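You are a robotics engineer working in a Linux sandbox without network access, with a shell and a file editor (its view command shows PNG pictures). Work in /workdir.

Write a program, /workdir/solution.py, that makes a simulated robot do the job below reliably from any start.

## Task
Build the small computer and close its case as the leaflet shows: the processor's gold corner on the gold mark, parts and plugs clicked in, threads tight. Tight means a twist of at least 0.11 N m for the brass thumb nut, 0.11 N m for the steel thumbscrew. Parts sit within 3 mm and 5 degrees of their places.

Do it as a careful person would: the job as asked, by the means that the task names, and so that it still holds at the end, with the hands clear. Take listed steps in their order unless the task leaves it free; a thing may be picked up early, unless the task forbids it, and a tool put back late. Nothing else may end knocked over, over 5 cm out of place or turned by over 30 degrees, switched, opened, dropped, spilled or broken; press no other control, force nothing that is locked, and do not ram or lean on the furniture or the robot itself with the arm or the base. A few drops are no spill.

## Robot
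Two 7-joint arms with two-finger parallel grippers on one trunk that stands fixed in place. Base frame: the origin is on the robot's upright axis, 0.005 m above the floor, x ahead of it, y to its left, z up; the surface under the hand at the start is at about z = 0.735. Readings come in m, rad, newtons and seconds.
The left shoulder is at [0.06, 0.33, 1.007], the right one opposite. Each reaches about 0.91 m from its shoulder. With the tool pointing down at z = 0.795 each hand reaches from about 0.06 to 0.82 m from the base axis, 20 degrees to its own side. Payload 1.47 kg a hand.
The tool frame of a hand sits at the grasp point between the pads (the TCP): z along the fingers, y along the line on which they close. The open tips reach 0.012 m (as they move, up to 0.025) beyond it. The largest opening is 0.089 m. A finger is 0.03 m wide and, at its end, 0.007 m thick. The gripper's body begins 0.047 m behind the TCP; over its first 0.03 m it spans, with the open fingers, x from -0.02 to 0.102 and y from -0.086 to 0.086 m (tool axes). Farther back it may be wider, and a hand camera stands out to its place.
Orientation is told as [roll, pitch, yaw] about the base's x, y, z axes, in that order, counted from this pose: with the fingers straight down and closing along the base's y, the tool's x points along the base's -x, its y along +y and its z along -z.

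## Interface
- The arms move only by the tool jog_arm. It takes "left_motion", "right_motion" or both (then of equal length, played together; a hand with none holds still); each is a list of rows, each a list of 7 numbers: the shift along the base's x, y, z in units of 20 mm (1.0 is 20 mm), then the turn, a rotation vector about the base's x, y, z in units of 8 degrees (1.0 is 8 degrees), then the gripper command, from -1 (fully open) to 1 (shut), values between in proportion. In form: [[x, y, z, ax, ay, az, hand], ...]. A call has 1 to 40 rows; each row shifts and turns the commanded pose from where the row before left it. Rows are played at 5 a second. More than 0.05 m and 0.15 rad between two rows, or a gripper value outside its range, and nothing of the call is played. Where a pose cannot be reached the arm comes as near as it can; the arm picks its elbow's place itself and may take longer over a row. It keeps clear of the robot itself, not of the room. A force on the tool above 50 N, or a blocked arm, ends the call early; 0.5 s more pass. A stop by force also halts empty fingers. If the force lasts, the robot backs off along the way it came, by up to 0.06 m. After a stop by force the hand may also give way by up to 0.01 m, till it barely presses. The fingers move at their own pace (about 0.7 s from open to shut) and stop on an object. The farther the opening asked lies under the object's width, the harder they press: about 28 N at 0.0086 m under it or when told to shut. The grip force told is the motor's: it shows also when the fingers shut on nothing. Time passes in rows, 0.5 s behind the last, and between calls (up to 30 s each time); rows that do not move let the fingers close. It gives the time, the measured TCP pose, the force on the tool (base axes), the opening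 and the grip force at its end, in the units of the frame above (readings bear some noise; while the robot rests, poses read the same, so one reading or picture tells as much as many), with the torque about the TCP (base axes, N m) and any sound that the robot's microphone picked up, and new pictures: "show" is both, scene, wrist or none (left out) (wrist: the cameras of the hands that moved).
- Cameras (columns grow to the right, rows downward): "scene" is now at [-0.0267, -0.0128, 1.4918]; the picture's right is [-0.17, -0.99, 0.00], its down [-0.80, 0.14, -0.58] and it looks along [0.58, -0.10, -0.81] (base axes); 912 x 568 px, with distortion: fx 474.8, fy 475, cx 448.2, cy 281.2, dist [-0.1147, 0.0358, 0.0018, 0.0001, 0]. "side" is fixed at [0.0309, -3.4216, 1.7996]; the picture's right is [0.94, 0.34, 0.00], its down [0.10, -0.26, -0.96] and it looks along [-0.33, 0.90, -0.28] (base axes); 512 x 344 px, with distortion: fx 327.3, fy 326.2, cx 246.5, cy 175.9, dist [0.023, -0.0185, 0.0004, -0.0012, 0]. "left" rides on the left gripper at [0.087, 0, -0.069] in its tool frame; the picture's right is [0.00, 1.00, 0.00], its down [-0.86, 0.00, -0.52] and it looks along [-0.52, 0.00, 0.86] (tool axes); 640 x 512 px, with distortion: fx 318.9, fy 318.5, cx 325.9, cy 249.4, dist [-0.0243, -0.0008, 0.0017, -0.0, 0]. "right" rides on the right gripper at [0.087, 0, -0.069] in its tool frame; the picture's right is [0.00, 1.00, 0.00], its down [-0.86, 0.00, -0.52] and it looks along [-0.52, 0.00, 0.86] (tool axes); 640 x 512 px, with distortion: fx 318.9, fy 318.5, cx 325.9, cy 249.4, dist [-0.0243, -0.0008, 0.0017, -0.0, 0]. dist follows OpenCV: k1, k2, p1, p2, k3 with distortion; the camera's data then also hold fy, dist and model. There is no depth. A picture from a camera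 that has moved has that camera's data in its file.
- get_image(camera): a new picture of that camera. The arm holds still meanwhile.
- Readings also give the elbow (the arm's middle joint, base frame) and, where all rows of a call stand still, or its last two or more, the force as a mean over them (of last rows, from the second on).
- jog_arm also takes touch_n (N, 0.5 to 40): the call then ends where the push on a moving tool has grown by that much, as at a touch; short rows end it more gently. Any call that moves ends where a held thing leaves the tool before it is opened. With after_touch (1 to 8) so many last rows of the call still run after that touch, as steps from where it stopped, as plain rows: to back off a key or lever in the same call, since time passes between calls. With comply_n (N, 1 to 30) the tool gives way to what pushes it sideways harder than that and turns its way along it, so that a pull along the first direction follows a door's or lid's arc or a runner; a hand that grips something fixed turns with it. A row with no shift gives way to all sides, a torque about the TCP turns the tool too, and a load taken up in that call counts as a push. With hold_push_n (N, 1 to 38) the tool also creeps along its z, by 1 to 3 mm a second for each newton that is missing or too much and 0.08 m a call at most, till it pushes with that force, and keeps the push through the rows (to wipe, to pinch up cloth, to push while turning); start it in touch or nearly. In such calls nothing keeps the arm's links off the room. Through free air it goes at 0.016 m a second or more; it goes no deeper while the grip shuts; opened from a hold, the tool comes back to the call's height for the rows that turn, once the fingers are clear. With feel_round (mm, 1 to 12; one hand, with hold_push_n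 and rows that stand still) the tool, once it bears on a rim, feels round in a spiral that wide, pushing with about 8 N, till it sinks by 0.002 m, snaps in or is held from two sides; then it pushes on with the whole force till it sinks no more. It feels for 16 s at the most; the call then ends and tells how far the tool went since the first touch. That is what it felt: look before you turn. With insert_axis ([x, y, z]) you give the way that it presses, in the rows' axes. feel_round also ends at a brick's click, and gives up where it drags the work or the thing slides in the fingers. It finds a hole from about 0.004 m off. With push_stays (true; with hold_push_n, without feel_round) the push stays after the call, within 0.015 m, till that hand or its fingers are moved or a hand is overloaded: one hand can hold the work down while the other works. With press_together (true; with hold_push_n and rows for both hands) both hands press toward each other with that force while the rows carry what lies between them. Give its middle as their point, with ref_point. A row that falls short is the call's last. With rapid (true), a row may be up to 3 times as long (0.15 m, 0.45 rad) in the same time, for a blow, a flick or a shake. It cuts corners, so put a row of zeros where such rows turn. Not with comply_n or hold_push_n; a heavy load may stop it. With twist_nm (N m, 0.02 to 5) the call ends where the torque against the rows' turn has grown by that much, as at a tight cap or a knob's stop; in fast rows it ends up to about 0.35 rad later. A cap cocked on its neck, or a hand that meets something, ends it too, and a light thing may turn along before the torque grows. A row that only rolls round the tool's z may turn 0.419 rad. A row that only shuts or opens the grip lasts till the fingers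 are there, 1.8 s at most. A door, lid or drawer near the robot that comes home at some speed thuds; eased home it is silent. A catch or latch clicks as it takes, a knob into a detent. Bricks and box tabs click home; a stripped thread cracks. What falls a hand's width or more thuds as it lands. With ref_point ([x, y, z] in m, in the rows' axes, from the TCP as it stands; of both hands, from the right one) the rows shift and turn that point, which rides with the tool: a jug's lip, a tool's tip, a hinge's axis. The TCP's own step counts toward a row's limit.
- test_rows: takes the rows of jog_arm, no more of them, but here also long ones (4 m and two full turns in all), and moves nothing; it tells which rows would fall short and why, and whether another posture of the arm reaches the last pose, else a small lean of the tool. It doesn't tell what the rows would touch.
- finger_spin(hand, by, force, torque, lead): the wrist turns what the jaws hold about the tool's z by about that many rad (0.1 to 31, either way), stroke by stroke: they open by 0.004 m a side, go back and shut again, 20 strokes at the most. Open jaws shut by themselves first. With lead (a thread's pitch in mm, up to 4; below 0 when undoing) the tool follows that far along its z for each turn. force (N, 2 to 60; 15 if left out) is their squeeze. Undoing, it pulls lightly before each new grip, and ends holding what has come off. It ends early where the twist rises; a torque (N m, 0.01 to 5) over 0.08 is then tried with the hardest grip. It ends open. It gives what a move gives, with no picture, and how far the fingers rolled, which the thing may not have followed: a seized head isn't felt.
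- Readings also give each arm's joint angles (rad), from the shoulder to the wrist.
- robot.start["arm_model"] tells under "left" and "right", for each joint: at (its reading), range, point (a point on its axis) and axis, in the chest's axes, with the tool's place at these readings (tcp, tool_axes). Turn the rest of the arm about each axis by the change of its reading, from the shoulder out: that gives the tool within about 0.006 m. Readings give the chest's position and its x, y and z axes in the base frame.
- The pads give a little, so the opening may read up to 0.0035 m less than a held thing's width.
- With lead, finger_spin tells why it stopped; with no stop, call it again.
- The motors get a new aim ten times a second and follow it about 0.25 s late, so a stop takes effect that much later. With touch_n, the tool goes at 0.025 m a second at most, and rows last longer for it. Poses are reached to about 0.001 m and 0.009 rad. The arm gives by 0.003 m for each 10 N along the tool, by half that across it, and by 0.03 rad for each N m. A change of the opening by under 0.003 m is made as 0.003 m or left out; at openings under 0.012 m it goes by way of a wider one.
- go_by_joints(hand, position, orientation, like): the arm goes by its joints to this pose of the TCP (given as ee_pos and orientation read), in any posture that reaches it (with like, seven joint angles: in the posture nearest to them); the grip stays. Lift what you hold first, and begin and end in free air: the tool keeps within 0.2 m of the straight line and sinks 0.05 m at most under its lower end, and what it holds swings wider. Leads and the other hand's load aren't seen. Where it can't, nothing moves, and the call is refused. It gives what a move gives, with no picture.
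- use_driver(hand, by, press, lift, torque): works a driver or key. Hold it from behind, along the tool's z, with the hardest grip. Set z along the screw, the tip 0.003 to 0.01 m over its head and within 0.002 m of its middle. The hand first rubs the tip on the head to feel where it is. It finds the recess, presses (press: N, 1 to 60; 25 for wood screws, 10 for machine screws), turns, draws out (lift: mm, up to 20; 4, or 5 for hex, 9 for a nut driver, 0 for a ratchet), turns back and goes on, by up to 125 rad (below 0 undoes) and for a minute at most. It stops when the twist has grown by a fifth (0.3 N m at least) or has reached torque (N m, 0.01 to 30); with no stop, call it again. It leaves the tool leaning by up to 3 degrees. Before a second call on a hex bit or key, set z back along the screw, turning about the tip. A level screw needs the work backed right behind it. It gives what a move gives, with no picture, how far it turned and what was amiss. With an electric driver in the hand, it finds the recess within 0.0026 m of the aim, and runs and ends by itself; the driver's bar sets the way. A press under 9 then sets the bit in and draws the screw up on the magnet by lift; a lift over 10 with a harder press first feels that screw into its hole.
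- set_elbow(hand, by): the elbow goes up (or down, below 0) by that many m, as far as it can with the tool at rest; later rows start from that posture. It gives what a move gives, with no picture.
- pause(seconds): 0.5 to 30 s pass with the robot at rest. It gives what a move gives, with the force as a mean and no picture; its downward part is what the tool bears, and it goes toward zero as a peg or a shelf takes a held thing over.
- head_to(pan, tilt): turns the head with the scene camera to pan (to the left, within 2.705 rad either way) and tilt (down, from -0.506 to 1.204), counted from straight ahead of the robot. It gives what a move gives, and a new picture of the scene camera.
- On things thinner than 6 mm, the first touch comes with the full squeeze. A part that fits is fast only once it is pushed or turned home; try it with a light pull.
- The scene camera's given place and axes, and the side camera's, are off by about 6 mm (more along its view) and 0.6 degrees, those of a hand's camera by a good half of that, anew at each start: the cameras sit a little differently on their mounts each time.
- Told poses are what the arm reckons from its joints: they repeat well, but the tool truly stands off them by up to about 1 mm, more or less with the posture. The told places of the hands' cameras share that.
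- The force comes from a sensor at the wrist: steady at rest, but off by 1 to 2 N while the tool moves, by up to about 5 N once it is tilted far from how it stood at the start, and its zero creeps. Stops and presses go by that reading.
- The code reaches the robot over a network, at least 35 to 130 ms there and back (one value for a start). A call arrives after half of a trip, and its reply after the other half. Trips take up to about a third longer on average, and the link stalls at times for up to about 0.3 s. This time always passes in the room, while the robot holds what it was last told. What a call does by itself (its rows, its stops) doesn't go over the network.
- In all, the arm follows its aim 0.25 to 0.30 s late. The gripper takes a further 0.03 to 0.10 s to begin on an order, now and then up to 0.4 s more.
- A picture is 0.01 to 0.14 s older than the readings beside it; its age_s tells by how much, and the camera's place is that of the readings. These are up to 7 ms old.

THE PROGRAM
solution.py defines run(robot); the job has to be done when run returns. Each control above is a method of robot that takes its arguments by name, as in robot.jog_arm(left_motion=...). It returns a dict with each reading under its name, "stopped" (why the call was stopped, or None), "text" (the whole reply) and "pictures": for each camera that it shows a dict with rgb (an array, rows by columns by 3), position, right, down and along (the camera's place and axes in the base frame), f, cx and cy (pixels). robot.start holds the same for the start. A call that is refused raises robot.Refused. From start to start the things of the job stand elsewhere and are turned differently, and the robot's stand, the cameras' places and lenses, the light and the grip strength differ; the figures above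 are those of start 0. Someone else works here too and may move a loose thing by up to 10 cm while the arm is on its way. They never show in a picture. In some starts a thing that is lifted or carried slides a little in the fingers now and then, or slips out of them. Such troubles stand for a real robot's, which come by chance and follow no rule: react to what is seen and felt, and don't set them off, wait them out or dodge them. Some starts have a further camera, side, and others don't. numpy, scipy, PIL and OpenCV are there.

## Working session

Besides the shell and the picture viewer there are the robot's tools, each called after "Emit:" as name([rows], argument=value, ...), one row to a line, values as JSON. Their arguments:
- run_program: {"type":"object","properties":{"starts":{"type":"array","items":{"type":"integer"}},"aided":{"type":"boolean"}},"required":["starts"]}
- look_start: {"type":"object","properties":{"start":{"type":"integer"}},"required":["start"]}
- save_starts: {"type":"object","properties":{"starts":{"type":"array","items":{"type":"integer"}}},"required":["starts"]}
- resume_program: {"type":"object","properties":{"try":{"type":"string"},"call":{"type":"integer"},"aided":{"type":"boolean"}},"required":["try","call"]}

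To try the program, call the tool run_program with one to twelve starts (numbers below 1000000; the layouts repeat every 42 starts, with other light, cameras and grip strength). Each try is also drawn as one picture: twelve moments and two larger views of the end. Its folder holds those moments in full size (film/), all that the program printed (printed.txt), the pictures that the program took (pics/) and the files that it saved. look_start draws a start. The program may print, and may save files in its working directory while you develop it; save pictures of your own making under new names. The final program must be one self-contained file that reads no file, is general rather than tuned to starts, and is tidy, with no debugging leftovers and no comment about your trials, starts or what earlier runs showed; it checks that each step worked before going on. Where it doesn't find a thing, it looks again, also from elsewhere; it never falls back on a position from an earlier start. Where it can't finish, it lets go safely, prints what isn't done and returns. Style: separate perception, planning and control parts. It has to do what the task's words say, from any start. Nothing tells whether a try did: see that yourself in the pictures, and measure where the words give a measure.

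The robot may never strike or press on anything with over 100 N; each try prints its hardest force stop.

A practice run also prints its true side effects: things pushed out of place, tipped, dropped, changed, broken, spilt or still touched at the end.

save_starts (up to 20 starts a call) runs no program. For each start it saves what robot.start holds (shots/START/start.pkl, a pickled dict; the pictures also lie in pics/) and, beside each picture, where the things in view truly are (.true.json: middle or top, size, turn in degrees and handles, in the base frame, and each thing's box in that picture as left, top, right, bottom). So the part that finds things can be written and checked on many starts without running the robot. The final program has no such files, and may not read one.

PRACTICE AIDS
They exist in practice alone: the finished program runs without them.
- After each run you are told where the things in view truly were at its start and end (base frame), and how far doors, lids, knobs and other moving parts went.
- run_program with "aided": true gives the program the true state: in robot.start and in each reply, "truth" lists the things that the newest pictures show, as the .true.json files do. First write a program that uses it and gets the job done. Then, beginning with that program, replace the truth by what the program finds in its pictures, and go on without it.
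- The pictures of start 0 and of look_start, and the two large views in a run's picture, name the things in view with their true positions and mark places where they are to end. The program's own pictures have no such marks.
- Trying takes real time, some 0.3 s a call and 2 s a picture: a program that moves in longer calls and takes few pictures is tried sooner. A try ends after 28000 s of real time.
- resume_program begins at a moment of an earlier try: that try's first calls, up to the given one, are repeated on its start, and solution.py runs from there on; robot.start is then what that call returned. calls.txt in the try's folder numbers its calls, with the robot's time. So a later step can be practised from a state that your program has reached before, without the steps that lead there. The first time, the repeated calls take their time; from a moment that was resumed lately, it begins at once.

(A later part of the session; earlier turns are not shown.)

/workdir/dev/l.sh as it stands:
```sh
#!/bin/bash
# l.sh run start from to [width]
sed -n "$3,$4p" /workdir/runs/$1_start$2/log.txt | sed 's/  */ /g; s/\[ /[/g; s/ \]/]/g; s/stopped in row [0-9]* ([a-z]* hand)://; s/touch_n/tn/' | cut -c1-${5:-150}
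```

```bash
cd /workdir && dev/l.sh 034 130 108 245 190 | grep -v "swept\|spots\|^$\|exception\|go_ \|anchor" | head -110
```

```text
 #88 t=205.1 L jog p [687.7 -25.6 905.6] err [0. 0. 0.] F [2.8 2.7 -1.1] w 18.1 
 #89 t=206.4 L jog {'tn': 4} p [687.7 -25.6 905.6] err [0. 0. -8.] F [2. 3.2 1.3] w 18.1  TOUCH 
 #90 t=207.4 L jog p [687.7 -25.6 905.6] err [0. 0. 0.] F [2.6 2.9 1.3] w 18.1 
 started [-0.34 0.57 4.48 -0.25 0.31 -92.25]
 centre by [-2.74 -1.16 3.28 -3.18 3.95 -0.11]
 #91 t=208.9 L jog p [687.5 -25.9 905.5] err [-0.2 -0.3 -0.1] F [0.2 -0.3 0.8] w 26.4 
 #92 t=212.5 L jog p [685. -30.8 901.3] err [-0.3 -1.4 -0.3] F [1.6 -0.1 0.7] w 26.4 
 #93 t=213.5 L jog p [684.8 -29. 901.3] err [-0.4 0.4 -0.3] F [-0.2 2.1 1.1] w 18.1 
 #94 t=216.9 L jog {'twist_nm': 0.16} p [688.6 -23.3 901.3] err [-0.2 0.7 -0.3] F [-3.7 3.6 1.1] w 18.1 
 stroke 1 False turned 1.60 F [-3.7 3.6 1.1] M [0.06 0.27 0.03] [0.06 -0.03 -0.06]
 #95 t=218.3 L jog p [688.6 -23.3 901.3] err [-0.2 0.7 -0.3] F [-0.1 -0.4 0.8] w 26.8 
FAILED <run_path>.Blocked: FAKE
 #96 t=219.4 L jog p [688.6 -23.3 901.3] err [-0.2 0.7 -0.3] F [0. -0.4 0.8] w 18.1 
 #97 t=220.8 L jog {'tn': 14} p [688.7 -23.4 901.4] err [-0.1 0.6 -10.2] F [-1.7 2.3 0.7] w 18.1  TOUCH 
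 #98 t=221.8 L jog p [688.6 -23.3 901.3] err [-0.2 0.7 -0.3] F [-2.6 3.8 0.9] w 18.1 
 set aside [688.6 -23.3 901.3 -180. -25.8 -79.3]
 #99 t=223.2 L jog {'tn': 2.5} p [688.6 -23.2 901.3] err [-0.2 0.8 249.7] F [-1.8 2.2 0.8] w 18.1  TOUCH 
 #100 t=224.4 L jog p [688.6 -24.4 902.] err [0. -1.2 0.7] F [0. -0.3 0.8] w 31.5 
 #101 t=227.4 L jog {'tn': 7} p [684.1 -0.5 950.7] err [0.1 -0.9 -0.1] F [-0.2 -0.5 0.6] w 31.5 
 trace [([690, -28], 0.57), ([345, 391], 0.55)]
 #118 t=247.2 L jog p [399.9 339.9 1129.9] err [-0.1 -0.1 -0.1] F [0.1 0. -0.2] w 0.0 
 at home right thumbscrew s0.62 c0.84 p0.77 n261 [0.19 0.76 1.38 -0.01 -0.87 0.]
search right thumbscrew (0.51 s0.31 c0.80 p0.75 n379 [694. -28. 879.]) (0.51 s0.50 c0.80 p0.73 n324 [689. -28. 887.]) (0.37 s0.22 c0.80 p0.72 n349 [686. -27. 881.])
search right thumbscrew (1.11 s0.65 c0.83 p0.75 n236 [691. -27. 874.]) (1.08 s0.63 c0.84 p0.72 n250 [690. -28. 875.]) (1.06 s0.61 c0.83 p0.78 n246 [690. -27. 876.])
 pick right 7 cost 2.29 width 18.0 open 35.9 [684.7 -28.9 904.9 180. -26.9 14.2]
 #126 t=269.9 R jog p [399.9 -430.6 1130.5] err [-0.1 -0.6 0.5] F [0.3 0.3 -0.3] w 35.9 
 follow right thumbscrew near 0.75 far 0.76 c 0.92 n 53 moved [0.22 0.2 0. 0. 0. 0.09]
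 #131 t=278.8 R jog {'tn': 8} p [669.7 -33.1 936.2] err [0.1 -0.5 0.1] F [0. 0. -0.1] w 35.9 
 #132 t=281.4 R jog {'tn': 6} p [684.5 -28.7 904.7] err [-0.4 0. -0.2] F [0. 0.7 -0.2] w 35.9 
 #133 t=282.4 R jog p [684.2 -28.9 904.4] err [-0.7 -0.2 -0.5] F [-0.2 -0.6 -0.3] w 17.7 
 #134 t=283.8 R jog {'tn': 14} p [684.4 -28.9 904.3] err [-0.5 -0.2 -30.6] F [0.9 0.2 -0.1] w 17.7  TOUCH 
 #135 t=284.8 R jog p [684.5 -29. 904.3] err [-0.4 -0.3 -0.6] F [-2.5 -0.5 -0.2] w 17.7 
 seat cost 1.06 open 35.9 [690.9 -33.6 901.2 180. -26.1 104.2]
 FELT right thumbscrew [0.86 -0.52 3.2 -0.38 -0.53 -89.58]
 #136 t=288.8 R jog p [687.3 -23.7 903.9] err [-0.3 -0.7 2.7] F [6.3 1.6 3.] w 17.7 {'right hand out of reach, approached as far as the arm can': 'row 15 (row 15: the arm is stretched; short
 #137 t=290.1 R jog p [687.3 -23.7 903.9] err [0. 0. 0.] F [6.1 1.6 3.3] w 17.7 
 #138 t=291.5 R jog {'tn': 4} p [687.3 -23.7 904.] err [0. 0. -7.9] F [6.6 1.8 0.] w 17.7  TOUCH 
 #139 t=292.6 R jog p [687.3 -23.6 904.] err [0. 0.1 0.1] F [4.1 0.1 0.] w 17.7 
 started [-0.12 -0.17 2.89 -0.56 -1.35 -173.14]
 centre by [-0.26 -0.45 2.52 -0.97 -0.54 0.]
 #140 t=293.6 R jog p [685.8 -23.7 904.1] err [-1.5 0. 0.2] F [0.1 0.2 0.3] w 26.4 
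 #141 t=297.0 R jog p [684.2 -30.3 902.] err [-1.3 -0.1 0.4] F [0.1 0.4 -0.5] w 26.4 
 #142 t=298.8 R jog p [684.6 -29.7 902.5] err [-0.9 0.5 0.9] F [0.9 2.2 1.4] w 18.1 
 #143 t=302.7 R jog {'twist_nm': 0.16} p [687.3 -23.4 902.2] err [-0.8 0.9 0.6] F [11.9 9.3 1.] w 18.1 
 stroke 1 False turned 1.59 F [11.9 9.3 1.] M [-0.06 0.01 0.] [0.05 -0.17 0.09]
 #144 t=304.7 R jog p [687.2 -23.4 902.1] err [-0.9 0.9 0.5] F [0.2 0.4 -0.2] w 26.8 
 #145 t=306.7 R jog p [688. -22.7 902.6] err [2.5 7.5 1.] F [-0.3 0.5 -0.2] w 26.8 {'right hand out of reach, approached as far as the arm can': 'row 3 (row 3: joint 4 at its end (1 is at th
FAILED <run_path>.Blocked: the right hand was stopped on its way
 #146 t=307.7 R jog p [687.3 -23.7 902.3] err [-0.7 -1. -0.3] F [-3.4 -1.6 0.4] w 17.7 
 #147 t=308.9 R jog {'tn': 14} p [687.4 -23.8 902.4] err [-0.6 -1.1 -10.2] F [-1.8 2.2 -13.] w 17.7 
 #148 t=310.1 R jog p [687.3 -23.8 902.4] err [-0.7 -1.1 -0.2] F [-3.3 -0.1 -0.2] w 17.7 
 set aside [687.3 -23.8 902.4 179. -25.3 -56.3]
 #149 t=311.4 R jog {'tn': 2.5} p [687.3 -23.8 902.4] err [-0.7 -1.1 249.8] F [-3.7 0.2 -0.3] w 17.7  TOUCH 
 #150 t=312.4 R jog p [688.5 -23. 902.4] err [1.2 0.8 0.] F [0.1 0.8 -0.2] w 31.5 
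 #151 t=315.4 R jog {'tn': 7} p [675.7 -2.9 951.9] err [0.7 0.7 -0.2] F [0.2 0.7 0.1] w 31.5 
 #152 t=316.6 R jog p [675.7 -2.9 951.9] err [0.7 0.7 -0.2] F [0.2 0.3 0.] w 0.0 
 trace [([690, -28], 0.58), ([348, 388], 0.57)]
 at home right thumbscrew s0.61 c0.81 p0.75 n257 [0.47 -0.43 0.95 -0.96 0.01 -0.]
search right thumbscrew (0.53 s0.52 c0.80 p0.75 n307 [690. -28. 886.]) (0.50 s0.29 c0.80 p0.79 n412 [694. -29. 881.]) (0.39 s0.24 c0.79 p0.69 n373 [687. -26. 880.])
search right thumbscrew (1.09 s0.64 c0.83 p0.74 n245 [690. -28. 875.]) (1.09 s0.66 c0.81 p0.72 n237 [690. -28. 875.]) (0.74 s0.45 c0.78 p0.71 n238 [691. -31. 874.])
 pick right 7 cost 2.29 width 18.0 open 35.9 [684.9 -29.2 904.5 -180. -27. 14.2]
 #176 t=362.6 R jog p [399.8 -430.5 1130.] err [-0.2 -0.5 -0.] F [0.3 0.6 0.1] w 35.9 
 follow right thumbscrew near 0.75 far 0.75 c 0.96 n 54 moved [-0.54 1.18 -0.01 -0. 0. -0.01]
 #181 t=370.9 R jog {'tn': 8} p [668.7 -31.6 935.6] err [-0.3 0.3 -0.] F [0.1 0.7 -0.2] w 35.9 
 #182 t=373.5 R jog {'tn': 6} p [684.2 -28.2 904.2] err [-0.2 -0.2 -0.2] F [0.1 0.5 -0.1] w 35.9 
 #183 t=374.5 R jog p [684.4 -29.3 904.3] err [0. -1.3 -0.1] F [-0.3 -1.5 0.1] w 18.1 
 #184 t=375.9 R jog {'tn': 14} p [684.8 -29.2 904.] err [0.4 -1.2 -30.4] F [1.7 0. -0.1] w 17.7  TOUCH 
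 #185 t=376.9 R jog p [684.7 -29.1 904.] err [0.3 -1.1 -0.4] F [1.4 -1.9 -0.1] w 17.7 
 seat cost 1.07 open 35.9 [690.8 -33.1 901.5 180. -26. 104.2]
 FELT right thumbscrew [0.66 -0.53 2.59 -0.68 -0.82 -90.09]
 #186 t=381.0 R jog p [687.4 -24.1 903.6] err [-0.1 -0.4 2.7] F [12. 2.4 1.9] w 18.1 {'right hand out of reach, approached as far as the arm can': 'row 15 (row 15: the arm is stretched; shor
 #187 t=382.2 R jog p [687.4 -24.1 903.6] err [0. 0. 0.] F [9.6 1.5 1.7] w 18.1 
 #188 t=383.8 R jog {'tn': 4} p [687.5 -24.1 903.7] err [0.1 0. -7.9] F [8.6 1.4 -0.4] w 17.7  TOUCH 
 #189 t=384.8 R jog p [687.4 -24.1 903.7] err [0. 0. 0.1] F [11.7 3.3 0.] w 17.7 
 started [0.05 -0.24 2.21 0. -1.88 -174.22]
 centre by [-0.57 -0.63 2.03 -1.37 -0.08 0.]
 #190 t=386.7 R jog p [687.4 -24.1 903.7] err [0. 0. 0.1] F [-0.1 0.5 0.1] w 26.4 
 #191 t=390.1 R jog p [681.8 -29.3 901.4] err [-3.7 0.8 -0.2] F [0.2 0.7 -0.1] w 26.4 
 #192 t=391.1 R jog p [682.3 -30.3 902.2] err [-3.2 -0.2 0.6] F [0.4 0.5 -0.2] w 18.1 
 #193 t=394.6 R jog {'twist_nm': 0.16} p [686.2 -21.6 902.] err [-2. 2.6 0.4] F [11.4 8.9 -0.2] w 18.1 {'right hand out of reach, approached as far as the arm can': 'row 14 (row 14: the arm 
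 stroke 1 True turned 1.55 F [11.4 8.9 -0.2] M [-0.14 0.07 -0.03] [0.12 -0.23 0.11]
 #194 t=396.4 R jog p [686.2 -21.6 902.] err [0. 0. 0.] F [0. 0.6 -0.5] w 26.8 
 #195 t=399.8 R jog p [683.2 -32.6 901.4] err [-2.3 -2.5 -0.2] F [0.4 0.5 -0.4] w 26.8 
 #196 t=401.1 R jog p [682.8 -30.6 901.2] err [-2.7 -0.5 -0.4] F [-0.5 2.7 -0.1] w 17.7 
 #197 t=404.5 R jog {'twist_nm': 0.16} p [686.4 -22.6 901.] err [-1.8 1.6 -0.6] F [6.3 10.2 0.] w 17.7 {'right hand out of reach, approached as far as the arm can': 'row 14 (row 14: the arm 
 stroke 2 True turned 1.55 F [6.3 10.2 0.] M [-0.01 0.06 0.03] [0.14 -0.04 0.]
 #198 t=406.3 R jog p [686.4 -22.7 901.] err [0. -0.1 0.] F [0.4 0.8 -0.2] w 26.4 
 #199 t=409.7 R jog p [685. -34.8 902.1] err [-0.5 -4.7 0.5] F [-0.1 1. -0.4] w 26.8 
 #200 t=410.8 R jog p [683.3 -30.6 902.1] err [-2.2 -0.5 0.5] F [-1. 4.5 -0.2] w 18.1 
 #201 t=414.2 R jog {'twist_nm': 0.16} p [686.8 -23.9 902.] err [-1.4 0.3 0.4] F [5.5 10.6 -0.3] w 17.7 
 stroke 3 False turned 1.55 F [5.5 10.6 -0.3] M [-0.02 0.03 -0.01] [0.13 -0.04 0.04]
 #202 t=416.1 R jog p [686.8 -24. 902.] err [-1.4 0.2 0.4] F [0. 0.5 0.3] w 26.4 
 #203 t=419.7 R jog p [684. -35.3 901.5] err [-1.5 -5.2 -0.1] F [-0.2 0.6 -0.6] w 26.4 
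 #204 t=420.7 R jog p [682.4 -31.6 901.6] err [-3.1 -1.5 -0.] F [-1. 3.6 0.] w 18.1 
 #205 t=424.4 R jog {'twist_nm': 0.16} p [686.2 -23.3 901.6] err [-2. 0.9 -0.] F [4. 10. -0.2] w 18.1 
 stroke 4 False turned 1.55 F [4. 10. -0.2] M [0.02 0.07 0.02] [0.07 -0.1 0.03]
 #206 t=426.3 R jog p [686.2 -23.3 901.6] err [-2. 0.9 -0.] F [0.1 0.9 -0.1] w 26.8 
 #207 t=429.7 R jog p [684.3 -35.3 901.5] err [-1.2 -5.2 -0.1] F [0.2 0.8 -0.3] w 26.8 
 #208 t=430.7 R jog p [682.6 -31.9 901.5] err [-2.9 -1.8 -0.1] F [-1.2 4.1 -0.3] w 17.7 
 #209 t=434.1 R jog {'twist_nm': 0.16} p [686.2 -23.8 901.8] err [-2. 0.4 0.2] F [3.3 9.9 -0.2] w 17.7 
```

```bash
cd /workdir && dev/l.sh 034 131 70 260 150 | grep -v "swept\|spots\|^$\|exception\|go_ " | head -130
```

```text
 follow left thumbscrew near 0.41 far 0.41 c 0.82 n 132 moved [-0.21 0.17 0.02 0. 0. -0.09]
 #62 t=151.1 R jog {'tn': 8} p [805.9 -71.2 798.4] err [-0.2 -0.2 0.8] F [0.2 -0.2 0.6] w 35.8 
 #63 t=153.7 R jog {'tn': 6} p [820.4 -73.2 765.7] err [0.1 -0.4 0.] F [0.1 -0.3 0.3] w 35.8 
 #64 t=154.7 R jog p [820.4 -73.3 765.7] err [0.1 -0.5 0.] F [0. -0.4 0.3] w 17.9 
 #65 t=156.9 R jog {'tn': 14} p [820.4 -72.6 796.] err [0.1 0.2 0.3] F [0.2 -0.3 0.] w 17.9 
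 #72 t=171.3 R jog {'tn': 8} p [430.5 -369.5 780.4] err [-0.2 0.2 -0.3] F [0.2 -0.3 0.1] w 17.9 
 set aside [430.5 -369.5 780.4 179.8 -24.3 -7.3]
 #73 t=174.2 R jog {'tn': 2.5} p [430.7 -369.5 765.5] err [-0. 0.2 234.8] F [0.2 -0.6 0.9] w 17.9  TOUCH 
 #74 t=175.2 R jog p [430.7 -369.5 765.4] err [0. 0. -0.1] F [0. -0.2 0.2] w 32.3 
 #75 t=178.3 R jog {'tn': 7} p [408.2 -366.9 816.] err [-0.1 -0.5 0.4] F [0.1 -0.2 0.1] w 32.3 
 pick right 0 cost 1.25 width 17.4 open 35.3 [723.4 -428.1 888.7 -180. -0. 16.2]
 #76 t=195.0 R jog p [408.2 -366.9 815.9] err [-0.1 -0.5 0.3] F [0.1 -0.2 0.2] w 35.2 
 follow hood near 0.59 far 0.59 c 0.75 n 744 moved [0.91 0.05 -0.01 -0.02 0.07 0.02]
 #81 t=204.3 R jog {'tn': 8} p [723.5 -427.7 923.6] err [-0.9 0.3 -0.1] F [0.2 0. 0.2] w 35.2 
 #82 t=206.9 R jog {'tn': 6} p [724.5 -428.1 888.3] err [0.2 -0.1 -0.4] F [0.2 -0.1 0.2] w 35.2 
 #83 t=208.1 R jog p [724.5 -428.2 888.6] err [0.2 -0.2 -0.1] F [0. 0.2 0.5] w 17.9 
 #84 t=209.4 R jog {'tn': 14} p [723.9 -428.1 898.1] err [-0.4 -0.1 -0.6] F [0.3 -0.2 -4.6] w 17.6 
 seat cost 0.17 open 35.3 [584.1 -36.7 894.1 180. -0.3 81.4]
 #85 t=218.2 R jog p [569.4 -158.2 1027.9] err [-14.7 -121.5 7.8] F [0.3 -0.1 -4.1] w 17.6 
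 #86 t=220.8 R jog p [584. -35.3 1020.1] err [-0.1 1.4 0.] F [0.3 0. -4.5] w 17.6 
 #87 t=222.2 L jog p [400. 340.1 1129.8] err [0. 0.1 -0.2] F [0. -0.1 0.2] w 0.0 
 watch 
 anchor 0.00 0 [0. 0. 0. 0. 0. 0.] 0.65 582 [0.4 1.18 -0.8 0.02 0.06 0.08]
 follow hood near 0.55 far 0.55 c 0.78 n 2433 moved [0.51 0.48 -0.84 -0.12 0.22 0.19]
 over seat [0.21 1.92 126.25 0.23 -0. -0.01]
 #91 t=229.3 R jog p [583.9 -35.5 1012.8] err [0.2 1.3 -0.4] F [0.1 0. -4.4] w 17.6 
 #92 t=238.0 R jog {'tn': 3} p [584.1 -36.2 917.1] err [0.4 0.6 26.4] F [0.2 -0.2 -4.4] w 17.6 
 #93 t=240.8 R jog {'tn': 3} p [584.3 -36.1 897.2] err [0.6 0.7 6.5] F [0.2 -0.4 -3.1] w 17.6  TOUCH 
 down? [0.5 1.36 3.95 0.23 -0. -0.12]
 #94 t=247.0 R jog p [583.2 -36.9 897.2] err [0.3 0.3 2.9] F [2.2 0. 4.4] w 17.6 
 wiggled 0.6 [-0.62 -0.66 3.94 -0.17 0.05 -0.12] [0.04 0.09 0.09]
 #95 t=248.2 R jog p [583.2 -37.2 897.2] err [0. -0.3 0.] F [3.1 0. 0.1] w 17.6 
 #96 t=254.2 R jog p [583.2 -36.8 897.1] err [0.3 0.4 2.8] F [2.7 -0.1 4.] w 17.6 
 wiggled 1.2 [-0.64 -0.87 3.84 -0.29 0.05 -0.12] [0.02 0.13 -0.04]
 #97 t=255.5 R jog p [583.2 -36.8 897.1] err [0. 0. 0.] F [1.2 0.1 -2.1] w 17.6 
 #98 t=261.5 R jog p [583.1 -36.2 896.9] err [0.2 1. 2.7] F [2. 0.7 4.] w 17.6 
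 wiggled 1.8 [-0.82 -0.29 3.64 -0.29 0.05 -0.12] [-0.19 -0.05 -0.22]
 #99 t=262.8 R jog p [583.1 -36.3 896.9] err [0. -0.1 0.] F [5. 1.2 -1.1] w 17.6 
 #100 t=268.8 R jog p [583.2 -36.8 896.6] err [0.3 0.4 2.6] F [3. -0.5 2.6] w 17.6 
 wiggled 2.6 [-0.48 -1.02 3.35 -0.34 -0. -0.12] [0.32 -0.14 -0.03]
 #101 t=270.0 R jog p [583.2 -36.9 896.6] err [0. -0.1 0.] F [2. -0.1 -1.6] w 17.6 
 #102 t=275.1 R jog p [583. -36.8 1018.2] err [-0.7 -0. -1.] F [0.1 -0.1 -4.3] w 17.6 
FAILED <run_path>.Failed: the hood did not go into its seat
 #103 t=276.3 R jog {'tn': 14} p [582.9 -35.8 1027.8] err [-0.8 1. -1.4] F [0.2 0.1 -4.4] w 17.6 
 seat cost 0.17 open 35.3 [583.7 -36.8 893.2 -179.9 -0.1 81.6]
 #105 t=289.1 R jog p [565.4 -173.9 1027.] err [-18.3 -137.1 7.8] F [0.1 -0.1 -4.5] w 17.6 
 #106 t=291.9 R jog p [582.2 -35.7 1017.9] err [-1.5 1.1 -1.3] F [0. -0.1 -4.3] w 17.6 
 watch 
 anchor 0.00 0 [0. 0. 0. 0. 0. 0.] 0.63 586 [0.19 0.88 -0.77 -0.01 0.08 0.08]
 follow hood near 0.54 far 0.53 c 0.75 n 2445 moved [0.19 -0.26 1.99 0.14 0.49 -0.21]
 over seat [-2.25 2. 122.75 0.54 0.14 0.46]
 #110 t=298.5 R jog {'tn': 9} p [582.3 -35.6 1019.3] err [-1.7 1.1 -1.9] F [0.1 0. -4.3] w 17.6 
 anchor 0.00 0 [0. 0. 0. 0. 0. 0.] 0.64 574 [0.02 0.6 -0.58 0.02 0.02 0.05]
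 follow hood near 0.54 far 0.54 c 0.74 n 2421 moved [0.04 0.21 -0.05 -0.05 -0.18 0.05]
 over seat [-1.23 0.68 124.14 -0.04 -0.15 0.4]
 #113 t=301.1 R jog p [581.8 -35.9 1013.9] err [-2. 0.7 -1.3] F [0. 0. -4.3] w 17.6 
 #114 t=309.8 R jog {'tn': 3} p [582. -36. 922.1] err [-1.8 0.6 28.6] F [-0.1 -0.3 -4.1] w 17.9 
 #115 t=312.9 R jog {'tn': 3} p [583. -36.3 898.6] err [-0.8 0.3 5.1] F [4.2 -0.3 -5.7] w 17.9  TOUCH 
 down? [-0.44 -0.55 3.44 -0.27 -0.15 0.12]
 #116 t=318.9 R jog p [582.9 -36.4 896.7] err [-0.1 0.6 1.] F [4.5 0.4 -3.7] w 17.6 
 wiggled 0.6 [-1.45 0.39 1.48 0.13 0.19 -0.] [-0.05 0.17 -0.07]
 #117 t=320.2 R jog p [582.9 -36.4 896.8] err [0. 0. 0.1] F [3.9 -0.9 -4.6] w 17.6 
 FELT hood [-1.45 0.39 1.58 0.13 0.19 -0.]
 #118 t=321.2 R jog p [582. -35.6 897.7] err [-0.9 0.8 1.] F [0.1 0.2 0.1] w 29.1 
 #119 t=323.0 R jog p [581.5 -36. 937.9] err [-1.4 0.4 1.2] F [0. 0.1 0.1] w 29.1 
 anchor 0.00 0 [0. 0. 0. 0. 0. 0.] 0.00 0 [0. 0. 0. 0. 0. 0.]
 follow hood near 0.61 far 0.61 c 0.81 n 2429 moved [-0.81 -0.42 0.71 -0.18 -0.13 -0.1]
 RESULT hood [-0.54 -0.75 0.71 -0.16 -0.15 -0.1]
PART left thumbscrew cpu 97
 #123 t=328.9 R jog p [581.4 -35.9 947.2] err [-1.5 0.5 0.5] F [0.2 0. -0.1] w 29.1 
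 #124 t=329.9 R jog p [581.6 -35.9 948.3] err [-1.3 0.5 1.6] F [0. 0. -0.2] w 0.0 
search left thumbscrew (0.53 s0.44 c0.90 p0.00 n157 [432. -370. 745.]) (0.15 s0.27 c0.28 p0.00 n120 [397. -93. 745.]) (0.11 s0.11 c0.70 p0.00 n158 [41
search left thumbscrew (0.39 s0.33 c0.89 p0.00 n216 [433. -370. 743.]) (0.14 s0.34 c0.24 p0.00 n61 [399. -84. 743.]) (0.06 s0.09 c0.85 p0.00 n41 [373.
 settle left thumbscrew 0.44 0.51 [0.01 0. 0.02 -0.12 -0. -0.] [1.05 0.05 0.21 0.09 -4.53 0.]
 pick right 16 cost 5.17 width 3.5 open 21.4 [451.8 -373.1 765.8 180. 0. -8.8]
 anchor 0.66 101 [-1.36 -0.36 0.27 -0.08 -0.04 -0.08] 0.63 285 [-0.96 0.69 0.84 0.1 -0.1 -0.06] 0.82 1749 [-0.81 0.14 0.43 -0.04 -0.02 -0.03] 0.78 138
 #144 t=367.7 R jog p [392.8 21.6 1088.6] err [0.2 0.5 0.1] F [0.1 -0.2 0.2] w 20.8 
 follow left thumbscrew near 0.00 far 0.05 c 0.61 n 125 moved [0.1 0.24 -0. 0. 0. 0.14]
 #148 t=372.9 R jog p [451.5 -373.2 820.4] err [-0.3 -0.1 -0.4] F [0.2 0.3 0.] w 0.0 
search left thumbscrew (0.31 s0.28 c0.81 p0.00 n347 [469. -405. 745.]) (0.23 s0.27 c0.57 p0.00 n114 [325. -328. 745.]) (0.14 s0.24 c0.29 p0.00 n117 [3
search left thumbscrew (0.16 s0.44 c0.27 p0.00 n50 [400. -84. 743.])
search left thumbscrew (0.08 s0.28 c0.37 p0.00 n80 [400. -88. 747.])
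search left thumbscrew (0.17 s0.25 c0.79 p0.00 n348 [466. -411. 748.]) (0.17 s0.25 c0.76 p0.00 n368 [466. -412. 745.]) (0.10 s0.15 c0.81 p0.00 n283 [4
search left thumbscrew (0.15 s0.27 c0.27 p0.00 n80 [397. -92. 747.]) (0.10 s0.18 c0.32 p0.00 n69 [399. -96. 745.]) (0.06 s0.21 c0.31 p0.00 n87 [397. -
 settle left thumbscrew 0.28 0.29 [0. -0.01 0.01 -0.06 0. 0.] [-0.62 -0.17 -0.37 0.03 -0.07 0.]
search left thumbscrew (0.31 s0.28 c0.81 p0.00 n347 [469. -405. 745.]) (0.26 s0.24 c0.78 p0.00 n82 [529. 282. 745.]) (0.17 s0.35 c0.83 p0.00 n35 [438.
search left thumbscrew (0.26 s0.26 c0.73 p0.00 n116 [524. 284. 743.]) (0.13 s0.13 c0.73 p0.00 n97 [868. 15. 743.]) (0.03 s0.03 c0.93 p0.00 n66 [443. 4
search left thumbscrew (0.24 s0.22 c0.81 p0.00 n97 [532. 282. 747.]) (0.19 s0.46 c0.78 p0.00 n31 [777. 450. 747.]) (0.06 s0.13 c0.84 p0.00 n31 [441. 4
search left thumbscrew (0.17 s0.25 c0.79 p0.00 n348 [466. -411. 748.]) (0.17 s0.25 c0.76 p0.00 n368 [466. -412. 745.]) (0.10 s0.15 c0.81 p0.00 n283 [4
search left thumbscrew (0.34 s0.37 c0.61 p0.00 n87 [526. 275. 749.]) (0.33 s0.34 c0.68 p0.00 n84 [525. 279. 740.]) (0.26 s0.30 c0.57 p0.00 n81 [529. 2
search left thumbscrew (0.43 s0.39 c0.81 p0.00 n93 [527. 281. 739.]) (0.38 s0.36 c0.77 p0.00 n86 [528. 288. 739.]) (0.29 s0.26 c0.81 p0.00 n123 [529. 
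 settle left thumbscrew 0.41 0.42 [0.11 0.06 -0.2 -0.03 -0. -0.02] [0.98 -0.46 0.3 -1.04 -0.54 0.29]
 follow cooler near 0.62 far 0.62 c 0.69 n 554 moved [-0. -0.28 0.15 0. 0.02 -0.04]
FAILED <run_path>.Failed: the fingers have no room to take the left thumbscrew
search left thumbscrew (0.30 s0.32 c0.66 p0.00 n193 [529. 283. 745.]) (0.17 s0.28 c0.32 p0.00 n125 [398. 193. 745.]) (0.17 s0.33 c0.64 p0.00 n43 [785.
search left thumbscrew (0.35 s0.33 c0.76 p0.00 n216 [527. 279. 743.]) (0.30 s0.31 c0.68 p0.00 n161 [462. 230. 743.]) (0.08 s0.26 c0.64 p0.00 n27 [781.
search left thumbscrew (0.36 s0.33 c0.77 p0.00 n147 [532. 282. 747.]) (0.32 s0.30 c0.76 p0.00 n134 [463. 228. 747.])
search left thumbscrew (0.25 s0.38 c0.77 p0.00 n160 [528. 280. 740.]) (0.21 s0.32 c0.78 p0.00 n206 [534. 283. 747.]) (0.21 s0.32 c0.76 p0.00 n97 [532.
search left thumbscrew (0.25 s0.38 c0.77 p0.00 n160 [527. 280. 740.]) (0.21 s0.32 c0.78 p0.00 n218 [535. 283. 746.]) (0.16 s0.26 c0.71 p0.00 n97 [530.
search left thumbscrew (0.27 s0.41 c0.79 p0.00 n155 [528. 280. 738.]) (0.21 s0.31 c0.79 p0.00 n218 [534. 284. 746.]) (0.19 s0.34 c0.60 p0.00 n102 [529
 settle left thumbscrew 0.32 0.33 [0.85 0.24 0. 0. 0. 0.] [0.05 -2.2 0.08 -3.21 2.92 -0.]
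```

```bash
cd /workdir && ls && wc -l src/* && cat build.sh && cat dev/full.py | head -50
```

```text
backups
build.sh
dev
known
old
pics
runs
shots
solution.py
solution_backup_1647.py
src
start0
   118 src/a_geometry.py
   153 src/b_solids.py
    34 src/c0_gripper.py
   115 src/c1_shapes.py
   161 src/c2_parts.py
   214 src/d_vision.py
   178 src/e_detect.py
    86 src/ee_trace.py
   322 src/f_scene.py
    90 src/k_kinematics.py
   138 src/m_paths.py
   354 src/n_grasps.py
   174 src/r_hand.py
   663 src/s_skills.py
    28 src/t_job.py
  2828 total
#!/bin/bash
# usage: build.sh [dev-main.py] ; FINAL=1 strips #DEV lines
cd /workdir
python3 - "$@" <<'P'
import sys,glob,os
parts=[open(f).read().rstrip('\n') for f in sorted(glob.glob('src/*.py'))]
if os.environ.get('FINAL'):
    text='\n'.join(l for l in '\n\n\n'.join(parts).split('\n') if not l.endswith('#DEV'))+'\n'
else:
    text='\n\n\n'.join(parts+[open(f).read() for f in ['dev/devlog.py']+sys.argv[1:]])
open('solution.py','w').write(text); compile(text,'solution.py','exec')
P
def _wrap():
    N=int(os.getcwd().split('start')[-1]); sv,ins=Builder.survey,Builder.install
    def survey(B):
        sv(B); M={h.side:h.mount for h in B.hands}; F=[t.T for t in B.scene.things]
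        pickle.dump((M,B.scene.case.T),open('cal.pkl','wb')); pickle.dump(F,open('found.pkl','wb'))
        pickle.dump((M,F),open('known.pkl','wb')); pickle.dump({k:v for k,v in B.hands[0].robot.start.items() if k!='pictures'},open('known_start.pkl','wb'))
    def install(B,part):
        TAG[0]=part.name.replace(' ','-'); log('PART',part.name,'cpu %.0f'%time.process_time()); return ins(B,part)
    Builder.survey,Builder.install=survey,install
_wrap()
```

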